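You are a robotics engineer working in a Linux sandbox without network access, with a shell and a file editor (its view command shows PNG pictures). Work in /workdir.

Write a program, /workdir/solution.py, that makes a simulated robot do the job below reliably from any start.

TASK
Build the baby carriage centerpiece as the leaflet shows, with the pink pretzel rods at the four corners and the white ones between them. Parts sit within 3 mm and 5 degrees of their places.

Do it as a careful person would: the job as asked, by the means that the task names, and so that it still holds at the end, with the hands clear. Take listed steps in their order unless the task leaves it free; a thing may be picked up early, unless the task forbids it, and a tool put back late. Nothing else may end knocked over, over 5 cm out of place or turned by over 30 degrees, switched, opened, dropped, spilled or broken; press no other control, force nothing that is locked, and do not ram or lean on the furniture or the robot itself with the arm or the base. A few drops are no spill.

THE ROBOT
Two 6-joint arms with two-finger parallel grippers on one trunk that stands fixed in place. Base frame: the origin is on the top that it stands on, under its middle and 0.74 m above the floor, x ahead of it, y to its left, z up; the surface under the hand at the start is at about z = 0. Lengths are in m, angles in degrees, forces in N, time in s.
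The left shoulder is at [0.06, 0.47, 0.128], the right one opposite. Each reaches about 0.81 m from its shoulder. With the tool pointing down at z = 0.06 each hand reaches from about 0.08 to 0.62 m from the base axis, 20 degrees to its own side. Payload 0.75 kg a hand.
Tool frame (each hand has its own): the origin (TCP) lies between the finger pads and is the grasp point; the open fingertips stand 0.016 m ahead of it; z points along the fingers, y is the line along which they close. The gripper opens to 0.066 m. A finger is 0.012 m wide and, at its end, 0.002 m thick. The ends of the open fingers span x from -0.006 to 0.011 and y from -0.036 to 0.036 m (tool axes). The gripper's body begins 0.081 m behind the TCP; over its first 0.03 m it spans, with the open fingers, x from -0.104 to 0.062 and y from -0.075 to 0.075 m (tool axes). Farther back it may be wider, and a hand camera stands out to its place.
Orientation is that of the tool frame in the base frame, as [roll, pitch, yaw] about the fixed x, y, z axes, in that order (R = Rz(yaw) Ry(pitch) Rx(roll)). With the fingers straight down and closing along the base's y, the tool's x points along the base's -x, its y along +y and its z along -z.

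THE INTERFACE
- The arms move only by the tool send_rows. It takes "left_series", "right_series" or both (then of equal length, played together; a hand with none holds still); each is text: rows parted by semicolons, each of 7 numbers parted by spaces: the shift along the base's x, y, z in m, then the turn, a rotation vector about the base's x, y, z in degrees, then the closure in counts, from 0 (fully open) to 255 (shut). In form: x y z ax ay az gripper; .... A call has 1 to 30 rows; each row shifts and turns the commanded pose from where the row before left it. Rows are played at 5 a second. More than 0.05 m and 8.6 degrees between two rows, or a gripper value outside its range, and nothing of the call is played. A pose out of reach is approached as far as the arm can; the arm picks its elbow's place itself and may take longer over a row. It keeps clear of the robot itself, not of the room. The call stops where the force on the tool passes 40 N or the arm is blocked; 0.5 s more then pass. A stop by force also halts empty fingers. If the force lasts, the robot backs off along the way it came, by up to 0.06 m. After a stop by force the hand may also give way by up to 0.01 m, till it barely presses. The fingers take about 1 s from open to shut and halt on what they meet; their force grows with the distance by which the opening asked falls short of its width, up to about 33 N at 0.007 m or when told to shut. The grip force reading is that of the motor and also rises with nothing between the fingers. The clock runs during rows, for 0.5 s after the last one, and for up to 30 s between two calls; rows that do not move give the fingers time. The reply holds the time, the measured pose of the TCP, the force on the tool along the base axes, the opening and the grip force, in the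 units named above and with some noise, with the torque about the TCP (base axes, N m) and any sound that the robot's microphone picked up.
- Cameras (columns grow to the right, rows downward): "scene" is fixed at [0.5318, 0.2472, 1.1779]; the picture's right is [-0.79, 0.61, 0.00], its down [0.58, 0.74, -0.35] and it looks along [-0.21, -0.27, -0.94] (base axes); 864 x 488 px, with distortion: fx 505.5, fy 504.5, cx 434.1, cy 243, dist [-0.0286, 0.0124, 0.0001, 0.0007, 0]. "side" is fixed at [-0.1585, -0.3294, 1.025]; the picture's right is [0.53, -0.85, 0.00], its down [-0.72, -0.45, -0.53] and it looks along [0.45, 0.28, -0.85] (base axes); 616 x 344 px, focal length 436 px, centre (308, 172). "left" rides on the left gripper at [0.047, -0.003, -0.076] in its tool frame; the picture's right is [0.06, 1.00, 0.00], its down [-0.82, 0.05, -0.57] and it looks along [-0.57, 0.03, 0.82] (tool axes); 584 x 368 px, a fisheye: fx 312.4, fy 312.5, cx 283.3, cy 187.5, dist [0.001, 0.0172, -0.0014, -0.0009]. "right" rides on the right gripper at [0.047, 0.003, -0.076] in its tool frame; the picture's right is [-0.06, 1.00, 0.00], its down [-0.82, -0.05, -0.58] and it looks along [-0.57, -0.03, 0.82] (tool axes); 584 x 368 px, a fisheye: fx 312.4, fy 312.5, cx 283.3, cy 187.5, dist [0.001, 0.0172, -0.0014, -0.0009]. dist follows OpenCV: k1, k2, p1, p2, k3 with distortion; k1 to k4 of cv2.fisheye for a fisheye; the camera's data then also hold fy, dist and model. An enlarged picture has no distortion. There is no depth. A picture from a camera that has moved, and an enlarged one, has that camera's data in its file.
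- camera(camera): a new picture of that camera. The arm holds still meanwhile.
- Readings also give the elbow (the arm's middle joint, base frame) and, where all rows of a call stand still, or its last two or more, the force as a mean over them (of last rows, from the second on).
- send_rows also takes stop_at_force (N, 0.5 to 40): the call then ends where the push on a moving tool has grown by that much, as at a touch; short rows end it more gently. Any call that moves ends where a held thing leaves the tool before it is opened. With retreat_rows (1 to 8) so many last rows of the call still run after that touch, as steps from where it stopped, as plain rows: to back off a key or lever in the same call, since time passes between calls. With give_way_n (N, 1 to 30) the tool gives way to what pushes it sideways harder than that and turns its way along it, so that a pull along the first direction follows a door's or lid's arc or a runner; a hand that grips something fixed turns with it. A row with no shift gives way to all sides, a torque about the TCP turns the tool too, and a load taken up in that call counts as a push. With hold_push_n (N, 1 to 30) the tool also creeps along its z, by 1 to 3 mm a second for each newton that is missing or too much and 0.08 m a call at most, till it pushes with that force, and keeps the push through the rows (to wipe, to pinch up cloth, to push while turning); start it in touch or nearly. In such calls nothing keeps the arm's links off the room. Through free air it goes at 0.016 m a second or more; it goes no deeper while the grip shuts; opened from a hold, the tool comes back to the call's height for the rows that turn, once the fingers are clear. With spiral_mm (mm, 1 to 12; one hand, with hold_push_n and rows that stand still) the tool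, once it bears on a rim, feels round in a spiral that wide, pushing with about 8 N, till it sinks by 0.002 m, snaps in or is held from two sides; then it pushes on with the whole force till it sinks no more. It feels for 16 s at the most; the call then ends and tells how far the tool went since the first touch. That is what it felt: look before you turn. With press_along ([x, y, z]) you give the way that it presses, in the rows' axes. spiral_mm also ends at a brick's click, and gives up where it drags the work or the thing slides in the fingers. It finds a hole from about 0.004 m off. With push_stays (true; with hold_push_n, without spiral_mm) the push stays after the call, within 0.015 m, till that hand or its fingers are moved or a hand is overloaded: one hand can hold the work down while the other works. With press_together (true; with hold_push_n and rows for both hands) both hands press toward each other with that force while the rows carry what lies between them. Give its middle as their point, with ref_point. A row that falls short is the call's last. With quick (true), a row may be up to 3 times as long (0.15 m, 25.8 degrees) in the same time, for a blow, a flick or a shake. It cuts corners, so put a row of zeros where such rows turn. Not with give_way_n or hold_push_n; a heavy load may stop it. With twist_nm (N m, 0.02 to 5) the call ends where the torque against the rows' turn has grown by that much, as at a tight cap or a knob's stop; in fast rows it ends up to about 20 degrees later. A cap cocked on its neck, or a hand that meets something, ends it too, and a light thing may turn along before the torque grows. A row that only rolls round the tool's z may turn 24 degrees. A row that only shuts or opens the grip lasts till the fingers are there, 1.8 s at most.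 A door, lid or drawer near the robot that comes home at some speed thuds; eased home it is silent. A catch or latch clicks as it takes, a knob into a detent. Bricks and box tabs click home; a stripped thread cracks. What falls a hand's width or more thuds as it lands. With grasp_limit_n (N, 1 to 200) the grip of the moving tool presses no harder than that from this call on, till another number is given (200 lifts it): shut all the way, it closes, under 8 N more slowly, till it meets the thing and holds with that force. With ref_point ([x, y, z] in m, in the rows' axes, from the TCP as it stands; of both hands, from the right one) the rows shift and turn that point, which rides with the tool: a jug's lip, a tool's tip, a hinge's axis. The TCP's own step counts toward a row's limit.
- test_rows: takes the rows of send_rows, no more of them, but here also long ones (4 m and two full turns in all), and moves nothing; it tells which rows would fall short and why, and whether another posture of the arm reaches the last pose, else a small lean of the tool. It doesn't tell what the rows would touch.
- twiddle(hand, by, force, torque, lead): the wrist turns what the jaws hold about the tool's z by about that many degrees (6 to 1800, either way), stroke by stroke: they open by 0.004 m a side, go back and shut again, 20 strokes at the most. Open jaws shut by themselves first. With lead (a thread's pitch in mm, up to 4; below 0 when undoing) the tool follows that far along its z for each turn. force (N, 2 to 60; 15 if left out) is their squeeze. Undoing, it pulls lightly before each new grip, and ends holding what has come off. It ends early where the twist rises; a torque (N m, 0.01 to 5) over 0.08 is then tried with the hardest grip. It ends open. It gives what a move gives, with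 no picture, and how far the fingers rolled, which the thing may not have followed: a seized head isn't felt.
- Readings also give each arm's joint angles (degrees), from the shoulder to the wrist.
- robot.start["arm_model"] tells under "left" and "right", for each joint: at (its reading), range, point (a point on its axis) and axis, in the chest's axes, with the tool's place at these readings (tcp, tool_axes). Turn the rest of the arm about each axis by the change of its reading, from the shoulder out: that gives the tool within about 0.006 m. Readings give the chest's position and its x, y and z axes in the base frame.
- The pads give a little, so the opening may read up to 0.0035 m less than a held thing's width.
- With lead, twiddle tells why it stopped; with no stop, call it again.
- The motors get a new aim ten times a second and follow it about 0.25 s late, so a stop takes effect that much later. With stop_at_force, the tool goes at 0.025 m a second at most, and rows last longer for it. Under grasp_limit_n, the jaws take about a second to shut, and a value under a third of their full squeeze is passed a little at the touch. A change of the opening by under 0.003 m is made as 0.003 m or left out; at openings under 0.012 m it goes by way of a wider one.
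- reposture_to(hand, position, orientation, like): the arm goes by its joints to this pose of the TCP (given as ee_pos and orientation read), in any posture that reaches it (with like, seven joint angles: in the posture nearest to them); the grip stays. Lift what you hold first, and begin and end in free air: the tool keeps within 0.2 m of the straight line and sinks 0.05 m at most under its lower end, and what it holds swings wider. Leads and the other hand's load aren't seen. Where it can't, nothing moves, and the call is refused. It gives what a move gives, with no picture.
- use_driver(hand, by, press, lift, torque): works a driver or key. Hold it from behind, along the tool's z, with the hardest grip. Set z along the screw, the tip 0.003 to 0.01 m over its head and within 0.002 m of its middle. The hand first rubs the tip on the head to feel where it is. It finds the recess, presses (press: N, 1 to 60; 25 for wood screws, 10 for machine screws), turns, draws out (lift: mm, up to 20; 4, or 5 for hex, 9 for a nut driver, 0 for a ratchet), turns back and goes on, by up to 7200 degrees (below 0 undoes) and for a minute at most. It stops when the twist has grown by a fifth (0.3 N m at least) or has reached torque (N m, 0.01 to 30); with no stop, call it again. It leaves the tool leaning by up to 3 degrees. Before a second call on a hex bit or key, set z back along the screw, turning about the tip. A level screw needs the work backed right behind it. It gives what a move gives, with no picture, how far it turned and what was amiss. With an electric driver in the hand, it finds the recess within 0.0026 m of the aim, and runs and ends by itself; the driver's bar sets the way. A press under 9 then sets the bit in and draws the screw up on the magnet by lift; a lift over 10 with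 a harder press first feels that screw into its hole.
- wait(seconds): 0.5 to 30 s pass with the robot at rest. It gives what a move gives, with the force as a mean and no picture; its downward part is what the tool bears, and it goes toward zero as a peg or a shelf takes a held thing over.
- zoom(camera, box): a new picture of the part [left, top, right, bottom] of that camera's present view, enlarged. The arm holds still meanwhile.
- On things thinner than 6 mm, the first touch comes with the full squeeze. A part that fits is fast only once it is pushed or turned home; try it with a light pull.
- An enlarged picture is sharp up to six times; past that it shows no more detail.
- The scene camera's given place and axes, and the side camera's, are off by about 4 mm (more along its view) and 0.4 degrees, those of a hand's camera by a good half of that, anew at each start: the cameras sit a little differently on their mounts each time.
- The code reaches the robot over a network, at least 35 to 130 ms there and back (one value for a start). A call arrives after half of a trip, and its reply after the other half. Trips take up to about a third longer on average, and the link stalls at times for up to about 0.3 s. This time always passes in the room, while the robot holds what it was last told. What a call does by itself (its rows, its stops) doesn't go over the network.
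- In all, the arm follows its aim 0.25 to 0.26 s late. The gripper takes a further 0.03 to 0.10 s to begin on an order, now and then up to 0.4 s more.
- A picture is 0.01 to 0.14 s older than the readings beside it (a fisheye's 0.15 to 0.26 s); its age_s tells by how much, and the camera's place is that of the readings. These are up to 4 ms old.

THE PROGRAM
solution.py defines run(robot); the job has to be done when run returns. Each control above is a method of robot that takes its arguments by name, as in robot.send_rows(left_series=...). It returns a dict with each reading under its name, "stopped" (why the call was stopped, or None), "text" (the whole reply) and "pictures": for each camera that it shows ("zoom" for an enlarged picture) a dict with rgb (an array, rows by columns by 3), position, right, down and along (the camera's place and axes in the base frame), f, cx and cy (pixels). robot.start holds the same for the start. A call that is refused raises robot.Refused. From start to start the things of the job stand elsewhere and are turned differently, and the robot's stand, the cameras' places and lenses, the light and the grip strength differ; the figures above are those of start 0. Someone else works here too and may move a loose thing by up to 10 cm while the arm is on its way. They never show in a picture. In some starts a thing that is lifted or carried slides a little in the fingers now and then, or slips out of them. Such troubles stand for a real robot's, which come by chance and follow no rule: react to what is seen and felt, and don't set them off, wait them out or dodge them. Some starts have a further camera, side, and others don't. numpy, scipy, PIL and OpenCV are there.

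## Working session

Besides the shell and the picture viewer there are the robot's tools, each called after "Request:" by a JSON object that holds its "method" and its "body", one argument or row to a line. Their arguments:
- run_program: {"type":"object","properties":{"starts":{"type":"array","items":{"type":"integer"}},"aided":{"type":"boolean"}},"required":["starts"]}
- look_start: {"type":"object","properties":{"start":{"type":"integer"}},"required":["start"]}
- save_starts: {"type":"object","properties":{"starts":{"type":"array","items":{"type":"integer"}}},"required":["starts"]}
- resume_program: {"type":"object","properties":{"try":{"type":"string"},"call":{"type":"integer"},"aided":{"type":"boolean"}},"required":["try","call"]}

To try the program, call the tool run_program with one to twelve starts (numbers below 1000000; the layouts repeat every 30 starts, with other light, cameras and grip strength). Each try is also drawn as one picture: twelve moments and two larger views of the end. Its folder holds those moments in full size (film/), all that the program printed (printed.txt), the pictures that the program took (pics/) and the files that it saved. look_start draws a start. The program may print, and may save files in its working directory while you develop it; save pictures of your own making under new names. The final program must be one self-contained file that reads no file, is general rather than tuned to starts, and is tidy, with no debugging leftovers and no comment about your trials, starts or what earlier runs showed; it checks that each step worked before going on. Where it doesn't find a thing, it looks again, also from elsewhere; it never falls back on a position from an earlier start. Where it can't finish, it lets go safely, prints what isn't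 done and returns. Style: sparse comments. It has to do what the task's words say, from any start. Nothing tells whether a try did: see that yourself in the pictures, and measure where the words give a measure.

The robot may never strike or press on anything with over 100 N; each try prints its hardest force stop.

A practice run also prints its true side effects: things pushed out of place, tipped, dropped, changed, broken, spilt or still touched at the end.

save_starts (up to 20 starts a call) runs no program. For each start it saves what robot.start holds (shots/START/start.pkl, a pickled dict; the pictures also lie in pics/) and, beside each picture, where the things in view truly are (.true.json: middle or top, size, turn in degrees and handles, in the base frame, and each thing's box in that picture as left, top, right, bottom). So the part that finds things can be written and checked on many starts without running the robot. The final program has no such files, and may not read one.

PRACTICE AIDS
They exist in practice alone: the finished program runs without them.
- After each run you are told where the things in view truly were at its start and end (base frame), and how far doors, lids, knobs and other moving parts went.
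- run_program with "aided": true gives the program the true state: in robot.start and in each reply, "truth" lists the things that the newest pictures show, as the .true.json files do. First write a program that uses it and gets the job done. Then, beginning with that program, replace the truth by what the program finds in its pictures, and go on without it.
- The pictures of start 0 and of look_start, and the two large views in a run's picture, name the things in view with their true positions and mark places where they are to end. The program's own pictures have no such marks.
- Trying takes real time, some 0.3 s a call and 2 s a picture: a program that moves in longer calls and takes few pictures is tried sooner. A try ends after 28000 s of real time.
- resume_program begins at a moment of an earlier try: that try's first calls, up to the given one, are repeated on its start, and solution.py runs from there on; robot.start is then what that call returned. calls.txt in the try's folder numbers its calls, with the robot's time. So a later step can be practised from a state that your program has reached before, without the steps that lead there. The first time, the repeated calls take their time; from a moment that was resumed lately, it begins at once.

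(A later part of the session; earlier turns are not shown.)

```bash
cd /workdir && cat src/c_parts.py | sed -n 1,320p
```

```text
# ---------------------------------------------------------------- the parts

def mm(*values):
    return np.array(values, float) * MM


SIDES = (1, -1)
QUADRANTS = [(a, b) for a in SIDES for b in SIDES]
UPRIGHT = turn(EX, np.pi / 2)
PAD, EYE = mm(3, 0, 8), mm(47, 0, -76)
OPEN = 0.0659


class Kind:
    """A kind of thing: its looks, collision boxes (mm), grasps, symmetries, poses at rest and the grip that it bears (N).

    Spare grasps are for when it lies or stands in an awkward way.
    """

    def __init__(self, name, shape, boxes, grasps=(), turns=(), rests=(np.eye(4),), spin=None, tips=((0, 0, 0),),
                 squeeze=200, spare=(), grid=0.02):
        self.name, self.shape, self.grasps, self.rests, self.spin = name, shape, list(grasps), rests, spin
        self.tips, self.squeeze, self.spare = mm(*tips), squeeze, list(spare)
        self.turns = [np.eye(4), *turns]
        self.boxes = np.sort(np.array(boxes, float).reshape(-1, 3, 2), 2) * MM
        grids = [np.meshgrid(*[np.linspace(a, b, int((b - a) / grid) + 2) for a, b in box]) for box in self.boxes]
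        self.points = np.concatenate([np.stack(g, -1).reshape(-1, 3) for g in grids])
        self.middle = (self.points.min(0) + self.points.max(0)) / 2
        self.from_above = sorted((g for g in self.grasps + self.spare if (rests[0] @ g.T)[2, 2] < -0.5
                                  and abs((rests[0] @ g.T)[2, 1]) < 0.1), key=lambda g: g.cost)[:24]

    def at_rest(self, T):
        return any(T is rest for rest in self.rests)


class Grasp:
    """A tool pose in a part's frame, the width that the fingers meet and how much it is disliked."""

    def __init__(self, T, width, cost, play=0.015):
        self.T, self.width, self.cost = T, width, cost
        self.opening = min(width + play, OPEN)


def pinches(point, closing, along, width, tilts, cost=0.0, best=0, depth=8, play=15):
    """Grasps that close along one axis, the tool leaning about it; the tips go depth mm beyond the point."""
    return [Grasp(tool_pose(mm(*point), rot(np.multiply(closing, t * DEG)) @ along, np.multiply(closing, s))
                  @ pose(-mm(3.5, 0, 16 - depth)), width * MM, cost + ((abs(t) - best) / 45) ** 2, play * MM)
            for t in tilts for s in SIDES]


def leanings(*angles):
    return sorted({s * a for a in angles for s in SIDES})


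def around(axis, step):
    return [turn(axis, a * DEG) for a in range(step, 360, step)]


def peg(shape, foot, tip, r, chamfer):
    foot, tip = mm(*foot), mm(*tip)
    neck = tip - unit(tip - foot) * chamfer * MM
    shape.tube(foot, neck, r * MM, DOWEL).tube(neck, tip, r * MM, DOWEL, rings=(0, 1), r_end=(r - chamfer) * MM)


def slotted_block(shape, x, low, top):
    shape.box(mm(x - 11, x + 11), mm(-9, 9), mm(low, top), DOWEL)
    shape.box(mm(x - 4.5, x + 4.5), mm(-2.5, 2.5), mm(top - 0.1, top + 0.02), DARK)


def chassis_kind():
    s = Shape().box(mm(-95, 95), mm(-48, 48), mm(37, 45), WOOD).box(mm(-82, 82), mm(-40, 40), mm(0, 37), WOOD)
    boxes, grasps = [(-95, 95, -48, 48, 37, 45), (-82, 82, -40, 40, 0, 37)], []
    post = mm((77, 30), (83.5, 30), (83.5, 35), (88.5, 35), (88.5, 30), (95, 30), (95, 48), (77, 48), (77, 41.5),
              (82, 41.5), (82, 36.5), (77, 36.5))
    for a, b in QUADRANTS:
        for x0, x1, y0, y1 in mm((77, 95, 41.5, 48), (82, 95, 36.5, 41.5), (77, 95, 35, 36.5), (77, 83.5, 30, 35),
                                 (88.5, 95, 30, 35)):
            s.box((a * x0, a * x1), (b * y0, b * y1), mm(45, 100), WOOD, weight=0)
        for u, v in zip(post * (a, b), np.roll(post * (a, b), -1, 0)):
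            s.lines += [(np.r_[u, 0.1], np.r_[v, 0.1], 1), (np.r_[u, 0.045], np.r_[u, 0.1], 1)]
        peg(s, (a * 89, b * 42, 100), (a * 89, b * 42, 112), 3.5, 1.3)
        s.tube(mm(a * 56, b * 40, 30), mm(a * 56, b * 50, 30), 0.009, DOWEL)
        peg(s, (a * 56, b * 50, 30), (a * 56, b * 72, 30), 4, 1.1)
        boxes += [(a * 77, a * 95, b * 30, b * 48, 45, 100), (a * 85.5, a * 92.5, b * 38.5, b * 45.5, 100, 112),
                  (a * 52, a * 60, b * 40, b * 72, 26, 34)]
        for closing in (EX, EY):
            grasps += pinches((a * 86, b * 39, 91), closing, -EZ, 18, leanings(0, 20, 40), depth=14)
    return Kind('chassis', s, boxes, grasps, around(EZ, 180))


ROD_HOLES = [(x, y) for x in (-18, 20, 58) for y in (-34, 0, 34) if (x, y) != (20, 0)]


def deck_kind():
    s = Shape().box(mm(-100, 100), mm(-52, 52), mm(0, 26), WHITE)
    for a, b in QUADRANTS:
        s.hole(mm(a * 89, b * 42, 26), EZ, 0.004)
    for b in SIDES:
        s.hole(mm(89, b * 20, 26), EZ, 0.00375)
    for x, y in ROD_HOLES:
        s.hole(mm(x, y, 26), EZ, 0.0065)
    for x in (-80, -52):
        peg(s, (x, 0, 26), (x, 0, 37.5), 4, 1.2)
    slotted_block(s, 20, 26, 52)
    grasps = (pinches((20, 0, 43), EX, -EZ, 22, leanings(0, 15, 30, 45), depth=12)
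              + pinches((20, 0, 43), EY, -EZ, 18, leanings(0, 15, 30, 45), cost=0.6, depth=12))
    return Kind('deck', s, [(-100, 100, -52, 52, 0, 26), (9, 31, -9, 9, 26, 52), (-84, -48, -4, 4, 26, 38)], grasps,
                tips=[(a * 89, b * 42, 0) for a, b in QUADRANTS])


def panel_kind(name, half):
    s = Shape().box(mm(-half, half), mm(-2.1, 2.1), mm(0, 54), PINK)
    grasps = pinches((0, 0, 46), EY, -EZ, 4, leanings(0, 15, 30, 45), depth=16)
    return Kind(name, s, [(-half, half, -2, 2, 0, 54)], grasps, around(EZ, 180),
                [shift(z=0.002) @ UPRIGHT], tips=[(a * half, 0, 0) for a in SIDES])


def wheel_kind():
    s = Shape().tube(mm(0, -5, 0), mm(0, 5, 0), 0.0275, TEAL, rings=(0.5, 0.5))
    for b in SIDES:
        s.tube(mm(0, b * 5, 0), mm(0, b * 5.96, 0), 0.0275, TEAL, rings=(0, 1), r_end=0.02655)
        s.tube(mm(0, b * 5, 0), mm(0, b * 5.98, 0), 0.0215, COATING, rings=(0, 1))
        s.tube(mm(0, b * 5, 0), mm(0, b * 6, 0), 0.0099, DOWEL, rings=(0, 1))
        s.hole(mm(0, b * 6, 0), EY, 0.0055, 0.7)
    spins = [np.eye(4)] + around(EY, 30)
    grasps = [g for S in spins for g in pinches((0, 0, 0), S[:3, 0], -S[:3, 2], 55, leanings(35, 45, 55), best=42, depth=7)]
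    spare = [g for S in spins for g in pinches((0, 0, 0), S[:3, 0], -S[:3, 2], 55, leanings(58, 75), cost=1, best=58, depth=2)]
    return Kind('wheel', s, [(-27.5, 27.5, -6, 6, -15, 15), (-15, 15, -6, 6, -27.5, 27.5), (-23, 23, -6, 6, -23, 23)],
                grasps, spins[1:] + [turn(EZ, np.pi) @ S for S in spins], [shift(z=0.006) @ UPRIGHT], EY, spare=spare)


def hood_kind():
    s = Shape()

    def arc(r, a):
        return np.c_[0.03 - r * np.sin(a), r * np.cos(a)]

    for y in (mm(-28.7, -24.9), mm(24.9, 28.7)):
        s.prism(np.r_[mm((30, 0)), arc(0.0599, np.linspace(0, np.pi / 2, 9))], *y, PINK, UPRIGHT, creases=False)
        s.lines += [(mm(30, v, 0), mm(30, v, 60), 1) for v in y / MM]
    a = np.linspace(0, 82, 6) * DEG
    for i in range(5):
        s.prism(np.r_[arc(0.06, a[i:i + 2]), arc(0.056, a[i:i + 2][::-1])], -0.0249, 0.0249, PINK if i % 2 else WHITE, UPRIGHT)
    s.box(mm(-30, 30), mm(-24.9, 24.9), mm(0, 8.1), PINK).hole(mm(16, 0, 8.1), EZ, 0.005)
    grasps = pinches((7, 0, 26), EY, -EZ, 58, leanings(0, 15, 30, 45))
    spare = [g for point, depth in (((7, 0, 26), 8), ((14, 0, 44), 6), ((-12, 0, 16), 6))
             for g in pinches(point, EY, -EZ, 58, leanings(0, 15, 30, 45, 60, 75, 90), cost=1, depth=depth)]
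    return Kind('hood', s, [(-30, 30, -29, 29, 0, 35), (-18, 30, -29, 29, 35, 60)], grasps, tips=[(-12, 0, 0), (16, 0, 0)],
                rests=[np.eye(4), shift(z=0.03) @ turn(EY, np.pi / 2)], spare=spare)


def handle_kind():
    grip = np.array([22.3, 0, 70.5])
    s = Shape().tube(mm(*grip) - mm(0, 26.7, 0), mm(*grip) + mm(0, 26.7, 0), 0.008, TEAL)
    for y in (-20, 20):
        s.tube(mm(0, y, 0), mm(0, y, 1.2), 0.00225, DOWEL, rings=(1, 0), r_end=0.00345)
        s.tube(mm(0, y, 1.2), mm(0, y, 42.2), 0.00345, DOWEL, rings=(0, 0))
        s.tube(mm(0, y, 42.2), mm(grip[0], y, grip[2]), 0.00345, DOWEL, rings=(0, 0))
    grasps = pinches(grip, EY, -EZ, 54, leanings(0, 15, 28, 40, 52, 68) + [-85, -100], depth=4)
    for R in (rot(EY * -a * DEG) for a in (45, 68, 93, 115)):
        grasps += pinches(grip, R[:, 0], -R[:, 2], 16, leanings(0, 20, 40), cost=3, depth=3)
    for y in (-20, 20):
        grasps += pinches((0, y, 36), EY, -EZ, 7, (-40, -54, -68, -85, -100), cost=2, depth=5)
    spare, knee = [], np.array([0, 0, 42.2])
    for point, axis in (((0, 0, 22), EZ), ((0, 0, 35), EZ), (0.65 * knee + 0.35 * grip, unit(grip - knee))):
        for y, roll in ((y, roll) for y in (-20, 20) for roll in leanings(0, 12, 24, 36, 48)):
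            closing = rot(axis * roll * DEG) @ EY
            spare += pinches(np.add(point, (0, y, 0)), closing, np.cross(closing, axis), 7, leanings(0, 12, 24, 36, 48, 60),
                             cost=3 + (roll / 45) ** 2, depth=4, play=10)
    boxes = [(-4, 4, b * 16, b * 24, 0, 46) for b in SIDES] + [(0, 20, b * 16, b * 24, 44, 64) for b in SIDES]
    # It lies on its grip and its feet, or the feet are propped up on something.
    rests = [shift(z=0.008 - apply(R, mm(*grip))[2]) @ R for R in (turn(EY, a * DEG) for a in (68.5, 92))]
    return Kind('handle', s, boxes + [(15, 30, -27, 27, 63, 78)], grasps, rests=rests, tips=[(0, -20, 0), (0, 20, 0)], spare=spare)


def rod_kind(name, paint):
    r, low, top = 0.0074, 0.0483, 0.1232
    s = Shape().tube(mm(0, 0, 0), (0, 0, low), 0.0056, CRUST, rings=(1, 0)).tube((0, 0, low), (0, 0, top), r, COATING, rings=(0, 0))
    for z, a, coat, ring in ((low, np.linspace(0, -0.71, 3), COATING, 3), (top, np.linspace(0, 1.45, 5), paint, 1)):
        for u, v in zip(a, a[1:]):
            s.tube((0, 0, z + r * np.sin(u)), (0, 0, z + r * np.sin(v)), r * np.cos(u), coat, rings=(0, ring), r_end=r * np.cos(v))
    closings = [(np.cos(a), np.sin(a), 0) for a in np.arange(0, 180, 15) * DEG]
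    grasps = [g for c in closings for g in pinches((0, 0, 118), c, -EZ, 15, leanings(0, 15, 30, 45), best=8, depth=10)]
    spare = [g for c in closings for g in pinches((0, 0, 116), c, -EZ, 15, leanings(52, 64, 77, 90), 2, best=50, depth=3, play=9)]
    for g in grasps:
        end_on = unit(apply(g.T, EYE))[2] > np.cos(10 * DEG)
        g.cost = 3 * g.cost + 1.5 * end_on
    return Kind(name, s, [(-7.2, 7.2, -7.2, 7.2, 0, 131)], grasps, around(EZ, 15), [shift(z=r) @ turn(EY, np.pi / 2)], EZ,
                squeeze=5, spare=spare)


def sign_kind():
    s = Shape().box(mm(-4, 4), mm(-2, 2), mm(0, 125), WOOD)
    t = np.linspace(0, np.pi, 21)
    half = np.c_[16 * np.sin(t) ** 3, 13 * np.cos(t) - 5 * np.cos(2 * t) - 2 * np.cos(3 * t) - np.cos(4 * t)]
    half = half * 0.0018125 + (0, 0.1484)
    for a in SIDES:
        rim = half * (a, 1)
        for piece in (rim[2:15], np.r_[rim[[2, 14, 16]], [(0, rim[16, 1]), (0, rim[2, 1])]], rim[[16, 18, 2]]):
            piece = piece[ConvexHull(piece).vertices]
            s.prism(piece, -0.0035, 0.0035, PINK, UPRIGHT, weight=0)
        s.lines += [((u[0], y, u[1]), (v[0], y, v[1]), 1) for u, v in zip(rim[2:18], rim[3:]) for y in (-0.0035, 0.0035)]
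    grasps = pinches((0, 0, 149), EY, -EZ, 7, leanings(0, 15, 30, 45, 60, 75), best=20, depth=16)
    return Kind('sign', s, [(-4, 4, -2, 2, 0, 125), (-29, 29, -3.5, 3.5, 125, 170)], grasps, around(EZ, 180),
                [shift(z=0.002) @ turn(EX, 89.3 * DEG)], squeeze=10,
                spare=pinches((0, 0, 156), EX, -EZ, 58, leanings(62, 75, 90), best=50, depth=0))


def rod_rack_kind():
    s = Shape().box(mm(-56, 116), mm(-122.5, 29.5), mm(0, 26), BOARD)
    slotted_block(s, 0, 26, 52)
    for y in (22, -18):
        s.hole(mm(70.5, y, 26), EZ, 0.00375)
    return Kind('rod rack', s, [(-56, 116, -122.5, 29.5, 0, 26), (-11, 11, -9, 9, 26, 52)])


def leaflet_kind():
    s = Shape().prism(mm((0, 0), (148, 0), (148, 257)), -0.21, 0.21, WHITE, UPRIGHT)
    return Kind('leaflet', s, [(x, 152, -212, 212, -20, (x + 20) * 1.74) for x in range(-2, 130, 16)])


def kitchen_kind(counter, wall):
    """The counter to the right and the wall to the left, given where each may begin (mm)."""
    s = Shape().box(mm(330, 900), mm(-1100, -573), mm(146, 182), COATING, weight=0)
    s.box(mm(-100, 750), mm(-598, 598), mm(-30, 0), BOARD, weight=0)
    s.lines += [(mm(x, y, z), mm(720, y, z), 1) for x, y, z in ((-50, -598, 0), (-50, 598, 0), (330, -573, 182), (330, -573, 146))]
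    return Kind('kitchen', s, [(210, 1200, -900, counter, 0, 190), (190, 1200, -900, counter - 35, 0, 225), (-600, 1200, wall, 900, 0, 1500)],
                grid=1)


CHASSIS, DECK, WHEEL, HOOD, HANDLE, SIGN = chassis_kind(), deck_kind(), wheel_kind(), hood_kind(), handle_kind(), sign_kind()
LONG_PANEL, END_PANEL = panel_kind('long panel', 81.5), panel_kind('end panel', 34.5)
WHITE_ROD, PINK_ROD = rod_kind('white rod', WHITE), rod_kind('pink rod', PINK)
ROD_RACK, LEAFLET = rod_rack_kind(), leaflet_kind()
HEART = mm(0, 0, 155)
CAGES = [pinches(HEART / MM, closing, -EZ, width, leanings(0, 15, 30, 45, 60), best=15, depth=depth)
         for closing, width, depth in ((EX, 58, 2), (EY, 7, 9))]
KITCHEN, UNSEEN_KITCHEN = kitchen_kind(-570, 592), kitchen_kind(-515, 572)
FIXTURES = LEAFLET, KITCHEN, UNSEEN_KITCHEN
PANEL_RACK = Kind('panel rack', Shape().box(mm(-100, 100), mm(-193, 50.5), mm(0, 19.5), BOARD), [(-100, 100, -193, 51, 0, 20)])

STOCK = {
    PANEL_RACK: [(LONG_PANEL, pose(mm(0, y, 8))) for y in (-26, 26)] + [(END_PANEL, pose(mm(x, -78, 8))) for x in (-50, 50)]
    + [(WHEEL, pose(mm(x, y, 35.3))) for y in (-173, -128) for x in (-45, 45)],
    ROD_RACK: [(SIGN, pose(mm(0, 0, 28)))] + [(WHITE_ROD, pose(mm(x, y, 8))) for y in (-54.5, -98.5) for x in (-30, 10, 50, 90)],
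}


class Seat:
    """A part's place on the chassis or the deck: how far it slides in, from how far out it has to come (mm), and which way."""

    def __init__(self, base, T, stroke, headroom=0, way=EZ):
        self.base, self.T, self.stroke, self.headroom, self.way = base, T, stroke * MM, headroom * MM, way


def rod_seats(corner):
    return [Seat(DECK, pose(mm(x, y, 6)), 20, 60) for x, y in ROD_HOLES if (x != 20 and y != 0) == corner]


BODY_STEPS = [(LONG_PANEL, [Seat(CHASSIS, pose(mm(0, b * 39, 45)), 55) for b in SIDES]),
              (END_PANEL, [Seat(CHASSIS, flat(a * 0.086, 0, np.pi / 2, 0.045), 55) for a in SIDES])]
DECK_STEP = DECK, [Seat(CHASSIS, pose(mm(0, 0, 100)), 12)]
WHEEL_STEPS = {b: (WHEEL, [Seat(CHASSIS, pose(mm(a * 56, b * 56, 30)), 22, way=b * EY) for a in SIDES]) for b in SIDES}
TOP_STEPS = [(HOOD, [Seat(DECK, pose(mm(-68, 0, 26)), 11.5, 46)]),
             (HANDLE, [Seat(DECK, pose(mm(89, 0, 5)), 21)]),
             (WHITE_ROD, rod_seats(False)),
             (PINK_ROD, rod_seats(True)),
             (SIGN, [Seat(DECK, pose(mm(20, 0, 26)), 26, 105)])]


# ---------------------------------------------------------------- the robot's body

def finger_ring(b, width, z, pad=0.0):
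    s = (0.0155 - z) / 0.041
    x0, x1, y0, y1 = mm(-1.1, 8.9, -0.1, 1.3) + s * mm(-14.8, 7.9, 4.1, 18.9) + pad * np.array([-1, 1, -0.3, 1])
    return np.array([(x, b * (width / 2 + y), z + pad) for x, y in ((x0, y0), (x1, y0), (x1, y1), (x0, y1))])


def finger_outline(width):
    s = Shape()
    for b in SIDES:
        tip, root = finger_ring(b, width, 0.0155), finger_ring(b, width, -0.0255)
        s.frustum(tip, root, FINGER, 0)
        s.lines += [(tip[0], tip[1], 1), (tip[1], tip[2], 1), (tip[0], root[0], 1), (tip[2], root[2], 1)]
    return s


def hand_mask(width):
    """The gripper as something that hides the view."""
    s = Shape()
    for b in SIDES:
        middle = finger_ring(b, width, -0.0255, 0.0008)
        y0, y1 = b * (width / 2 + 0.007), b * (width / 2 + 0.034)
        s.frustum(finger_ring(b, width, 0.0155, 0.0008), middle, ROBOT, 0)
        s.frustum(middle, np.array([(-0.03, y0, -0.062), (0.031, y0, -0.062), (0.031, y1, -0.062), (-0.03, y1, -0.062)]), ROBOT, 0)
        s.box(mm(-24, 24), (y0, y1), mm(-85, -62), ROBOT, weight=0)
    s.box(mm(-42, 27), mm(-77, 77), mm(-132, -80), ROBOT, weight=0)
    s.box(mm(-106, -40), mm(-23, 23), mm(-150, -78), ROBOT, weight=0)
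    s.box(mm(25, 64), mm(-14, 14), mm(-125, -84), ROBOT, weight=0)
    return s.tube(mm(0, 0, -225), mm(0, 0, -130), 0.042, ROBOT, weight=0)


BODY = mm(*[(x, y, -104, 27) for x in (-17, 4) for y in (-54, -27, 0, 27, 54)], (50, 0, -80, 17), (42, 0, -104, 22),
          (-55, 0, -122, 28), (-78, 0, -103, 31), (-72, 0, -130, 28), (0, 0, -145, 42), (0, 0, -175, 42), (0, 0, -205, 45))


def hand_balls(width):
    """Balls (x, y, z, radius) that cover the fingers, and after them the gripper's body."""
    balls = []
    for z, x0, x1, y, r in mm((14, 0, 8, 1.2, 1.5), (9, -1.5, 8, 2.6, 2.3), (2, -3, 8.5, 4.6, 3.6), (-7, -4.5, 8.5, 7, 5.3),
                              (-18, -6.5, 8.5, 10, 7.5), (-32, -10, 11, 14, 10), (-48, -15, 17, 18, 13), (-65, -15, 17, 20, 14)):
        balls += [(x, b * (width / 2 + y), z, r) for x in np.linspace(x0, x1, 3) for b in SIDES]
    return np.r_[balls, BODY]
```

```bash
cd /workdir && cat restore.py state.py tmp/devhead.py rv.py | head -230
```

```text
"""restore(run,n): a Builder whose things are as believed at call n of a logged run"""
from state import *
def restore(run,n,L=None):
    L=L or load(run);f=[e[2] for e in L if e[0]=='fit' and e[1]<=n][-1]
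    last=[e[2] for e in L if e[0]=='locate' and e[1]<=n]
    w=Builder(Fake(0));w.things=[]
    for nm,T in f['things']:
        if nm=='kitchen': w.kitchen=w.add(KITCHEN,None,ortho(T),spread(0,4,0,0,0,0));continue
        t=w.add(KINDS[nm],None,ortho(T),spread(.3,.3,.3,.2,.2,.2))
        t.rest=min(t.kind.rests,key=lambda R:np.linalg.norm(R[2,:3]-t.T[2,:3]))
    for stage in (BODY_STEPS,[DECK_STEP],WHEEL_STEPS.values(),TOP_STEPS):
        for kind,seats in stage:
            for s in seats:
                base=w.all_of(s.base)[0]
                for t in w.all_of(kind):
                    if not t.parent and np.linalg.norm(apply(t.T,kind.middle)-apply(base.T@s.T,kind.middle))<.012:
                        loc=inv(base.T)@t.T;t.reset(base,loc,spread(.3,.3,.3,.2,.2,.2));t.seat,t.home=s,True
                        t.placed=min((s.T@S for S in kind.turns+[turn(EZ,np.pi)]*(kind is DECK)),key=lambda P:gap(P,loc)[1])
    for rack,parts in STOCK.items():
        r=w.all_of(rack)[0]
        for t in w.things:
            if not t.parent and t is not r and any(np.linalg.norm((r.T@T)[:3,3]-t.T[:3,3])<.008 for _,T in parts): t.reset(r,inv(r.T)@t.T,spread(.3,.3,.3,.2,.2,.2))
    for a in w.arms.values(): a.q=PARKED.copy()
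    w.chance,w.unchecked,w.shoves=np.random.default_rng(0),[],0
    return w
def plot(w,extra=(),path='tmp/a.png',s=900):
    im=np.full((int(.8*s),int(1.3*s),3),255,np.uint8);P=lambda p:(int((.65-p[1])*s),int((.7-p[0])*s))
    for k,T,col in [(t.kind,t.T,(0,0,0)) for t in w.things]+[(k,T,(0,0,255)) for k,T in extra]:
        for b in k.boxes:
            c=apply(T,np.array([(x,y,z) for x in b[0] for y in b[1] for z in b[2]]));h=cv2.convexHull(np.array([P(p) for p in c]))
            cv2.polylines(im,[h],True,col,1)
    for sh in SHOULDER.values(): cv2.circle(im,P(sh),8,(255,0,0),2)
    return im
from rv import *
class Fake:
    class Refused(Exception): pass
    def __init__(s,n): s.start=pickle.load(open(f'shots/{n}/start.pkl','rb'))
def ortho(T):
    T=T.astype(float);u,_,vt=np.linalg.svd(T[:3,:3]);T[:3,:3]=u@vt;return T
def state(run,L,ns,kind,held=True):
    """world as it was just before the first fit of that kind in picture ns[0]; views ns"""
    w=Builder(Fake(0));w.things=[]
    f=[e[2] for e in L if e[0]=='fit' and e[1]==ns[0] and e[2]['kind']==kind][0]
    for nm,T in f['things']: w.add(KINDS[nm],None,ortho(T),spread(.3,.3,.3,.2,.2,.2))
    for s,a in f['arms'].items(): w.arms[s].q,w.arms[s].offset,w.arms[s].width=a[:3]
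    views=[]
    for n in ns:
        g=[e[2] for e in L if e[0]=='fit' and e[1]==n][-1];v=picn(run,L,n);v.name=g['cam'];v.T=g['camT']
        w.cameras[v.name]=Frame(w.belief,None,v.T,spread(.1,.1,.1,.02,.02,.02));views.append(v)
    t=w.things[f['idx']]
    if held:
        arm=min(w.arms.values(),key=lambda a:a.width);t.reset(arm,inv(arm.T)@t.T,spread(.3,.3,.3,.2,.2,.2));w.belief.P[arm.at,arm.at]*=1e-4
    return w,t,views
def tr(what,*a):
    if what not in('fit','locate','log'): print('  ',what,*[round(x,2) if isinstance(x,float) else x for x in a])
Builder.build.__globals__['trace']=tr


# ================= development only
import pickle, time, os
LOG = []; OUT = open('trace.txt', 'w', buffering=1)
class Spy:
    def __init__(s, robot): s.robot, s.start, s.Refused, s.n, s.clock = robot, robot.start, robot.Refused, 0, 0
    def __getattr__(s, name):
        def call(**kw):
            s.n += 1
            r = getattr(s.robot, name)(**kw)
            s.clock = r.get('clock', s.clock)
            LOG.append(('call', s.n, name, kw, {k: v for k, v in r.items() if k != 'pictures'}))
            if r.get('stopped'): print(s.n, 'STOPPED', r['stopped'][:90], file=OUT)
            return r
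        return call
SPY = [None]; WORLD = [None]
def trace(what, *a):
    n = SPY[0].n
    if what in ('fit', 'locate'):
        view, thing, fit, shape, others, blur = a
        w = WORLD[0]
        LOG.append((what, n, dict(cam=view.name, camT=view.T.copy(), kind=getattr(thing, 'kind', thing).name, idx=w.things.index(thing) if what == 'fit' else -1,
            prior=thing.T.copy() if what == 'fit' else None, T=fit.T, support=fit.support, count=fit.count, blur=blur, info=getattr(fit, 'info', None), pull=getattr(fit, 'pull', None),
            things=[(t.kind.name, t.T.astype(np.float32)) for t in w.things],
            arms={k: (x.q.copy(), x.offset.copy(), x.width, x.camera.local.copy()) for k, x in w.arms.items()})))
    elif what == 'log':
        LOG.append((a[0], n, a[1:]))
    else:
        with np.printoptions(precision=2, suppress=True, linewidth=200):
            print(n, f'{SPY[0].clock:.0f}s', what, *[round(x, 2) if isinstance(x, float) else x for x in a], file=OUT)
_init = World.__init__
def _init2(self, robot):
    WORLD[0] = self; _init(self, robot)
World.__init__ = _init2
_read = Arm.read
def _read2(self, reply):
    before = self.q.copy(); _read(self, reply)
    LOG.append(('arm', SPY[0].n, self.side, before, self.q.copy(), None if self.aim is None else self.aim.copy(), self.held.kind.name if self.held else None))
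Arm.read = _read2
main = run
def run(robot):
    SPY[0] = Spy(robot); t0 = time.time()
    try: main(SPY[0])
    finally:
        pickle.dump(LOG, open('log.pkl', 'wb')); print(f'real {time.time()-t0:.0f}s cpu {time.process_time():.0f}s calls {SPY[0].n}')
"""./py rv.py RUN n1 n2 ... [s=scale c=cols]: overlays of the fits made on those pictures"""
from dev import *
KINDS={k.name:k for k in globals().values() if isinstance(k,Kind)}
def load(run): return pickle.load(open(f'runs/{run}/log.pkl','rb'))
def picn(run,L,n):
    fs=sorted((f for f in glob.glob(f'runs/{run}/pics/*.png') if not os.path.basename(f).startswith('000')),key=lambda f:int(os.path.basename(f).split('_')[0]))
    ns=[e[1] for e in L if e[0]=='call' and e[2] in('camera','zoom')]
    return lv(fs[len(fs)-len(ns)+ns.index(n)])
def overlay(run,L,n,size=584,raw=False):
    n=max(e[1] for e in L if e[0]=='call' and e[2] in('camera','zoom') and e[1]<=n)
    v=picn(run,L,n);fs=[e[2] for e in L if e[0] in('fit','locate') and e[1]==n];sc=size/v.size[0]
    im=cv2.resize(v.rgb[:,:,::-1].copy(),None,fx=sc,fy=sc,interpolation=cv2.INTER_AREA if sc<1 else cv2.INTER_CUBIC);txt=f'{n}'
    for k,f in enumerate(fs):
        v.T=f['camT'];col=[(255,0,0),(0,200,0),(0,0,255),(255,0,255),(0,255,255)][k%5]
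        txt+=f" {f['kind'][:7]} {f['support']:.2f}/{f['count']}"
        if raw: continue
        oth=[(KINDS[nm].shape,T.astype(float)) for j,(nm,T) in enumerate(f['things']) if j!=f['idx']]+[(hand_mask(a[2]),fk(s,a[0]+a[1])) for s,a in f['arms'].items()]
        for p in Edges(KINDS[f['kind']].shape,f['T'],v,oth,step=5/sc).uv: cv2.circle(im,tuple(int(x) for x in((p+.5)*sc-.5)*16),14,col,-1,cv2.LINE_AA,4)
    cv2.putText(im,txt,(3,14),0,.45,(0,0,0),3);cv2.putText(im,txt,(3,14),0,.45,(0,255,255),1)
    return im
def tile(ims,cols,path='tmp/a.png'):
    h=max(i.shape[0] for i in ims);w=max(i.shape[1] for i in ims);rows=[]
    for r in range(0,len(ims),cols):
        h=max(i.shape[0] for i in ims[r:r+cols]);row=np.zeros((h,w*min(cols,len(ims)),3),np.uint8)
        for k,i in enumerate(ims[r:r+cols]): row[:i.shape[0],k*w:k*w+i.shape[1]]=i
        rows.append(row)
    cv2.imwrite(path,np.vstack(rows))
if __name__=='__main__':
    if os.path.exists('tmp/a.png'): os.remove('tmp/a.png')
    o=dict(a.split('=') for a in sys.argv[1:] if '=' in a);ims=[]
    for a in sys.argv[1:]:
        if 'start' in a: run=a;L=load(run)
        elif '=' not in a: ims.append(overlay(run,L,int(a),int(o.get('s',500)),'raw' in o))
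    tile(ims,int(o.get('c',3)))
```

```bash
cd /workdir && cat src/e_belief.py; sed -n 150,360p src/b_vision.py
```

```text
# ---------------------------------------------------------------- one Kalman filter over all poses

def adjoint(T):
    R = T[:3, :3]
    A = np.zeros((6, 6))
    A[:3, :3] = A[3:, 3:] = R
    A[:3, 3:] = np.cross(T[:3, 3], R.T).T
    return A


def moved_cov(cov, T):
    """A covariance given in the frame T, seen from the frame in which T is given."""
    return adjoint(T) @ cov @ adjoint(T).T


class Belief:
    def __init__(self):
        self.P, self.frames = np.zeros((0, 0)), []

    def grow(self, frame, cov):
        self.P = block_diag(self.P, cov)
        self.frames.append(frame)
        return slice(len(self.P) - len(cov), len(self.P))

    def link(self, a, b):
        """How the state's errors move frame b relative to frame a, in b's axes."""
        return adjoint(inv(b.T)) @ (b.sensitivity() - (a.sensitivity() if a else 0))

    def doubt(self, a, b):
        H = self.link(a, b)
        return H @ self.P @ H.T

    def observe(self, a, b, info, pull):
        """Takes in a measurement of b relative to a, given in information form about the present estimate."""
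        def between():
            return inv(a.T) @ b.T if a else b.T

        H = self.link(a, b)
        PH = self.P @ H.T
        S = H @ PH
        gain = np.linalg.inv(np.eye(6) + info @ S)
        goal = between() @ twist(S @ gain @ pull)
        step = PH @ gain @ pull
        for _ in range(3):
            for frame in self.frames:
                frame.correct(step[frame.at])
            step = PH @ np.linalg.solve(S + 1e-10 * np.eye(6), untwist(inv(between()) @ goal))
        self.P = self.P - PH @ gain @ info @ PH.T
        self.P = (self.P + self.P.T) / 2


class Frame:
    """A pose relative to a parent frame, with its share of the filter's state."""

    def __init__(self, belief, parent, local, cov):
        self.belief, self.parent, self.local = belief, parent, local
        self.at = belief.grow(self, cov)

    @property
    def T(self):
        return self.parent.T @ self.local if self.parent else self.local

    def sensitivity(self):
        S = self.parent.sensitivity() if self.parent else np.zeros((6, len(self.belief.P)))
        S[:, self.at] = adjoint(self.T)
        return S

    def correct(self, step):
        self.local = self.local @ twist(step)

    def loosen(self, cov):
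        self.belief.P[self.at, self.at] += cov

    def reset(self, parent, local, cov):
        self.parent, self.local = parent, local
        self.belief.P[self.at] = self.belief.P[:, self.at] = 0
        self.loosen(cov)

    def attach(self, parent):
        H, P = self.belief.link(parent, self), self.belief.P
        self.parent, self.local = parent, inv(parent.T) @ self.T if parent else self.T
        P[self.at] = H @ P
        P[:, self.at] = P @ H.T

    def rides_on(self, other):
        return self is other or bool(self.parent) and self.parent.rides_on(other)


class Thing(Frame):
    def __init__(self, belief, kind, parent, local, cov):
        super().__init__(belief, parent, local, cov)
        self.kind, self.rest, self.origin = kind, np.eye(4), None
        self.seat, self.placed, self.home = None, None, False
        self.setbacks, self.shunned = 0, []

    @property
    def root(self):
        return self.parent.root if isinstance(self.parent, Thing) else self

    @property
    def steady(self):
        return self.kind in (CHASSIS, DECK, HOOD, *STOCK) and self.kind.at_rest(self.rest)

    def play(self):
        """How it may have moved unnoticed, as a covariance in its own frame."""
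        if self.seat:
            way = np.r_[self.local[:3, :3].T @ self.seat.way, 0, 0, 0]
            return spread(0.6, 0.6, 0.6, 2, 2, 2) + np.outer(way, way) * (4 * MM) ** 2
        if isinstance(self.parent, Thing):
            return spread(1.5, 1.5, 1, 3, 3, 3)
        if self.parent:
            return moved_cov(spread(5, 0.3, 5, 1.5, 8, 1.5), inv(self.local) @ pose(PAD))
        about = pose(self.kind.middle, self.rest[:3, :3].T)
        return moved_cov(spread(6, 6, 0.1, 0.05, 0.05, 3) if self.steady else spread(5, 5, 5, 7, 14, 5), about)


class Missing(Failed):
    def __init__(self, thing):
        super().__init__(f'the {thing.kind.name} is not where it was')
        self.thing = thing


class Stuck(Missing):
    def __init__(self, thing):
        Failed.__init__(self, f'there is no way to fit the {thing.kind.name}')
        self.thing = thing


class Dropped(Failed):
    def __init__(self, thing):
        super().__init__(f'the {thing.kind.name} slipped out of the fingers')
        self.thing = thing
    def cast(self, eye, D):
        """Nearest hit of the unit rays D from eye: distance, paint and normal."""
        best, paint, normal = np.full(len(D), np.inf), np.zeros(len(D), int), np.zeros((len(D), 3))

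        def near(centre, radius):
            c = centre - eye
            along = D @ c
            return np.flatnonzero((c @ c - along ** 2 < radius ** 2) & (along > -radius))

        def take(rows, hit, t, n, p):
            hit &= (t > 1e-4) & (t < best[rows])
            best[rows[hit]], paint[rows[hit]], normal[rows[hit]] = t[hit], p, n[hit]

        with np.errstate(all='ignore'):
            for n, d, p, c in self.hulls:
                mid = c.mean(0)
                rows = near(mid, np.linalg.norm(c - mid, axis=1).max() * 1.01)
                if len(rows):
                    rate = D[rows] @ n.T
                    t = (d - n @ eye) / rate
                    enter = np.where(rate < 0, t, -np.inf)
                    t0 = enter.max(1)
                    take(rows, t0 <= np.where(rate >= 0, t, np.inf).min(1), t0, n[enter.argmax(1)], p)
            for a, b, r0, r1, p in self.tubes:
                length = np.linalg.norm(b - a)
                rows = near((a + b) / 2, np.hypot(length / 2, max(r0, r1)) * 1.01)
                if not len(rows):
                    continue
                k, o, d = (b - a) / length, eye - a, D[rows]
                oz, dz, taper = o @ k, d @ k, (r1 - r0) / length
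                op, dp, ro = o - oz * k, d - dz[:, None] * k, r0 + taper * (o @ k)
                A, B = (dp ** 2).sum(1) - (taper * dz) ** 2, dp @ op - ro * taper * dz
                t = (-B - np.sqrt(B * B - A * (op @ op - ro * ro))) / A
                z = oz + t * dz
                take(rows, (z >= 0) & (z <= length), t, unit(unit(op + t[:, None] * dp) - taper * k), p)
                for z, r, sign in ((0, r0, -1), (length, r1, 1)):
                    t = (z - oz) / dz
                    hit = (((op + t[:, None] * dp) ** 2).sum(1) <= r * r) & (sign * dz < 0)
                    take(rows, hit, t, np.tile(sign * k, (len(rows), 1)), p)
        return best, paint, normal

    def edge_points(self, eye, pitch):
        """Points on all lines and outlines, about pitch radians apart as seen from eye."""
        lines = list(self.lines)
        for a, b, r0, r1, w in self.outlines:
            length = np.linalg.norm(b - a)
            k = (b - a) / length
            z = (eye - a) @ k
            out = eye - a - z * k
            c = (r0 + (r1 - r0) / length * z) / max(np.linalg.norm(out), 1e-9)
            if abs(c) < 1:
                for sign in (1, -1):
                    n = c * unit(out) + sign * np.sqrt(1 - c * c) * np.cross(k, unit(out))
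                    lines.append((a + r0 * n, b + r1 * n, w))
        A, B, W = (np.array(x) for x in zip(*lines))
        span = np.linalg.norm(unit(A - eye) - unit(B - eye), axis=1) / pitch
        marks = np.r_[0, np.cumsum(span)]
        at = np.arange(0.5, marks[-1])
        i = np.searchsorted(marks, at) - 1
        return A[i] + ((at - marks[i]) / span[i])[:, None] * (B - A)[i], unit(B - A)[i], W[i]


def cast_all(things, eye, D):
    best, paint, normal = np.full(len(D), np.inf), np.zeros(len(D), int), np.zeros((len(D), 3))
    for shape, T in things:
        centre, radius = shape.bounds
        c = apply(T, centre) - eye
        rows = np.flatnonzero(c @ c - np.maximum(D @ c, 0) ** 2 < radius ** 2)
        if len(rows):
            t, p, n = shape.cast(apply(inv(T), eye), D[rows] @ T[:3, :3])
            hit = t < best[rows]
            best[rows[hit]], paint[rows[hit]], normal[rows[hit]] = t[hit], p[hit], n[hit] @ T[:3, :3].T
    return best, paint, normal


# ---------------------------------------------------------------- fitting shapes to edges

class Edges:
    """The visible edge points of a shape in one view."""

    def __init__(self, shape, T, view, others=(), step=5.0):
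        eye = view.T[:3, 3]
        P, along, weight = shape.edge_points(apply(inv(T), eye), step / view.f)
        keep = view.inside(view.pixels(apply(T, P)), 4) & ((apply(T, P) - eye) @ view.T[:3, 2] > 0.01)
        P, along, weight = P[keep], along[keep], weight[keep]
        depth = np.linalg.norm(apply(T, P) - eye, axis=1)
        ray = unit(apply(T, P) - eye)
        across = unit(np.cross(ray, along @ T[:3, :3].T))
        n, lean = len(P), max(0.8 / view.f, 0.0004)
        t, paint, normal = cast_all([(shape, T), *others], eye, unit(np.r_[ray + lean * across, ray - lean * across]))
        t, paint, normal = t.reshape(2, n), paint.reshape(2, n), normal.reshape(2, n, 3)
        slack = 0.0006 + depth * lean / np.maximum(np.abs((normal * ray).sum(2)), 0.08) * 2.4
        jump = np.abs(np.minimum(t[0], 9) - np.minimum(t[1], 9)) > slack.sum(0) + 0.002
        crease = (normal[0] * normal[1]).sum(1) < 0.8
        keep = (t > depth - slack).all(0) & (t < depth + slack).any(0) & ((paint != ROBOT) | (t > depth + 0.004)).all(0)
        keep &= (paint[0] != paint[1]) | jump | crease
        self.view, self.P, self.along, self.paint = view, P[keep], along[keep], paint[:, keep]
        self.across, self.depth = across[keep], depth[keep]
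        self.weight = (weight * np.where(paint[0] != paint[1], 1.0, 0.6))[keep]
        self.place(T)

    def place(self, T):
        W = apply(T, self.P)
        self.uv = self.view.pixels(W)
        tangent = unit(self.view.pixels(W + 1e-4 * self.along @ T[:3, :3].T) - self.uv)
        self.normal = np.c_[-tangent[:, 1], tangent[:, 0]]
        self.normal *= np.sign(((self.view.pixels(W + 1e-4 * self.across) - self.uv) * self.normal).sum(1))[:, None]
        g = np.stack([((self.view.pixels(W + 1e-5 * T[:3, k]) - self.uv) * self.normal).sum(1) for k in range(3)], 1) / 1e-5
        self.J = np.c_[g, np.cross(self.P, g)]

    def blur(self, cov):
        """How many pixels the edges may lie off, given the pose's covariance."""
        return 2 * np.percentile(np.sqrt(np.einsum('ij,jk,ik->i', self.J, cov, self.J)), 85)

    def strength(self, uv, blur, normal=None):
        """Edge strength across the model's edges at the pixels uv (points by places by 2)."""
        n = (self.normal if normal is None else normal)[:, None, None, :].astype(np.float32)
        gx, gy = (sample(g, uv) for g in self.view.slope(blur))
        across, along = gx * n[..., 0] + gy * n[..., 1], gx * n[..., 1] - gy * n[..., 0]
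        g = np.sqrt(np.maximum((across ** 2).sum(2) - 3 * (along ** 2).sum(2), 0))
        return g * (1 - 0.9 * (np.einsum('ijk,ik->ij', across, CONTRAST[self.paint[0], self.paint[1]]) < 0))

    def peaks(self, reach, blur):
        """Offsets in pixels and merits of the best few edges along each point's normal."""
        stride = max(1.0, blur / 1.5)
        d = np.arange(-np.ceil(reach / stride) - 1, np.ceil(reach / stride) + 2) * stride
        g = self.strength(self.uv[:, None] + d[None, :, None] * self.normal[:, None], blur)
        a, b, c = g[:, :-2], g[:, 1:-1], g[:, 2:]
        merit = np.where((b > a) & (b >= c), b * b / (b * b + 1), 0)
        offset = d[1:-1] + stride * 0.5 * (a - c) / np.minimum(a - 2 * b + c, -1e-6)
        top = np.argsort(-merit - 1e-3 * b * (merit > 0), axis=1)[:, :4]
        return np.take_along_axis(offset, top, 1), np.take_along_axis(merit, top, 1)


def contrast_table():
    """For each pair of paints, the colour direction (light, red, yellow) in which the first exceeds the second."""
    table = np.zeros((12, 12, 3), np.float32)
    rules = [(TEAL, (0, WOOD, DOWEL, WHITE, PINK, BOARD), (0, -1, 0)), (PINK, (WOOD, DOWEL, BOARD), (0, 0.5, -1)),
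             (PINK, (WHITE,), (0, 1, 0)), (PINK, (0,), (0, 1, -1)), (WHITE, (0, DARK, BOARD), (1, 0, -0.3)),
             (WHITE, (DOWEL, CRUST, WOOD), (0, -0.3, -1)), (BOARD, (DARK,), (1, 0, 0)), (WOOD, (DOWEL,), (0, -1, 0)),
             (COATING, (CRUST,), (0.5, 0, -1))]
    for a, others, direction in rules:
        for b in others:
            table[a, b], table[b, a] = direction, np.negative(direction)
    return table


CONTRAST = contrast_table()


class Fit:
    """A shape's pose, refined on the edges in some views; cov is that of the mean pose, in the shape's frame."""

    def __init__(self, shape, T, views, cov, others=(), reach=2 * MM, mean=None):
        self.T, mean = T, T if mean is None else mean
        prior = np.linalg.inv(cov)
        self.support, self.count = 0.0, 0
        for stage, part in enumerate((1.0, 0.45, 0.2, 0.0, 0.0)):
            if stage in (0, 2, 4):
                self.edges = [e for e in (Edges(shape, self.T, v, others) for v in views) if len(e.P) > 3]
            if not self.edges:
                return
            found = []
            for e in self.edges:
                e.place(self.T)
                scale = e.view.f / np.median(e.depth)
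                px = np.clip(max(part * reach, 0.5 * MM) * scale, 2.5, 40)
                found.append((*e.peaks(px * 1.3, 1.0 if px < 12 else 2.0), np.full(len(e.P), px), e.view.f / e.depth))
            offset, merit, px, scale = (np.concatenate(x) for x in zip(*found))
            J, weight = (np.concatenate([getattr(e, k) for e in self.edges]) for k in ('J', 'weight'))
            x, drift = np.zeros(6), untwist(inv(mean) @ self.T)
            for width in (0.6, 0.45, 0.35, 0.28, 0.28):
                sigma = (px * width)[:, None]
                vote = merit * np.exp(-0.5 * ((offset - (J @ x)[:, None]) / sigma) ** 2)
                total = vote.sum(1)
                trust, seen = weight * total / (total + 0.25), (vote * offset).sum(1) / (total + 1e-9)
                w = trust / (sigma[:, 0] ** 2 * 4)
                x = np.linalg.solve(J.T @ (J * w[:, None]) + prior, J.T @ (w * seen) - prior @ drift)
            self.T = self.T @ twist(x)
        hit = (merit * np.exp(-0.5 * ((offset - (J @ x)[:, None]) / np.maximum(1.2, 0.2 * MM * scale[:, None])) ** 2)).max(1)
        weight = weight * (1 - 0.75 * np.concatenate([sample(e.view.glare, e.uv) for e in self.edges]))
        self.count, self.support = len(J), float(hit @ weight / weight.sum())
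        # Neighbouring points share their errors, so all of them count as a few dozen only.
        w = trust / (0.4 ** 2 + (0.00012 * scale) ** 2) * 30 / (trust.sum() + 120)
        self.info = J.T @ (J * w[:, None])
        self.pull = J.T @ (w * (seen + J @ drift))


def spread(*sigmas):
    """Covariance from three sigmas in mm and three in degrees."""
    return np.diag((np.array(sigmas, float) * np.r_[[MM] * 3, [DEG] * 3]) ** 2)


def shift_search(shape, T, view, reach, others=(), count=1):
    """The poses, turned about the camera by up to reach pixels, at which most edges are found, with their scores."""
    e = Edges(shape, T, view, others, step=9.0)
    if len(e.P) < 8:
        return []
    stride = max(1.5, reach / 16)
    grid = np.arange(-reach, reach + 0.1, stride)
    d = np.stack(np.meshgrid(grid, grid), -1).reshape(-1, 2)
    rows = np.linspace(0, len(e.P) - 1, min(len(e.P), 300)).astype(int)
    e.paint, normal = e.paint[:, rows], e.normal[rows]
    g = e.strength(e.uv[rows, None] + d[None], float(np.clip(round(stride * 0.7), 1, 4)), normal) ** 2
    score = (e.weight[rows] @ (g / (g + 2))).reshape(len(grid), -1) / (e.weight[rows].sum() + 5)
    tops = np.flatnonzero(score == ndimage.maximum_filter(score, 3))
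    centre, eye = apply(T, e.P.mean(0)), view.T[:3, 3]
    axes = view.T[:3, :2].T
    rate = np.stack([view.pixels(centre + np.cross(a, centre - eye) * 1e-4)[0] - view.pixels(centre)[0] for a in axes], 1) / 1e-4
    best = tops[np.argsort(-score.flat[tops])[:count]]
    return [(score.flat[k], pose(eye, rot(np.linalg.solve(rate, d[k]) @ axes)) @ pose(-eye) @ T) for k in best]
```

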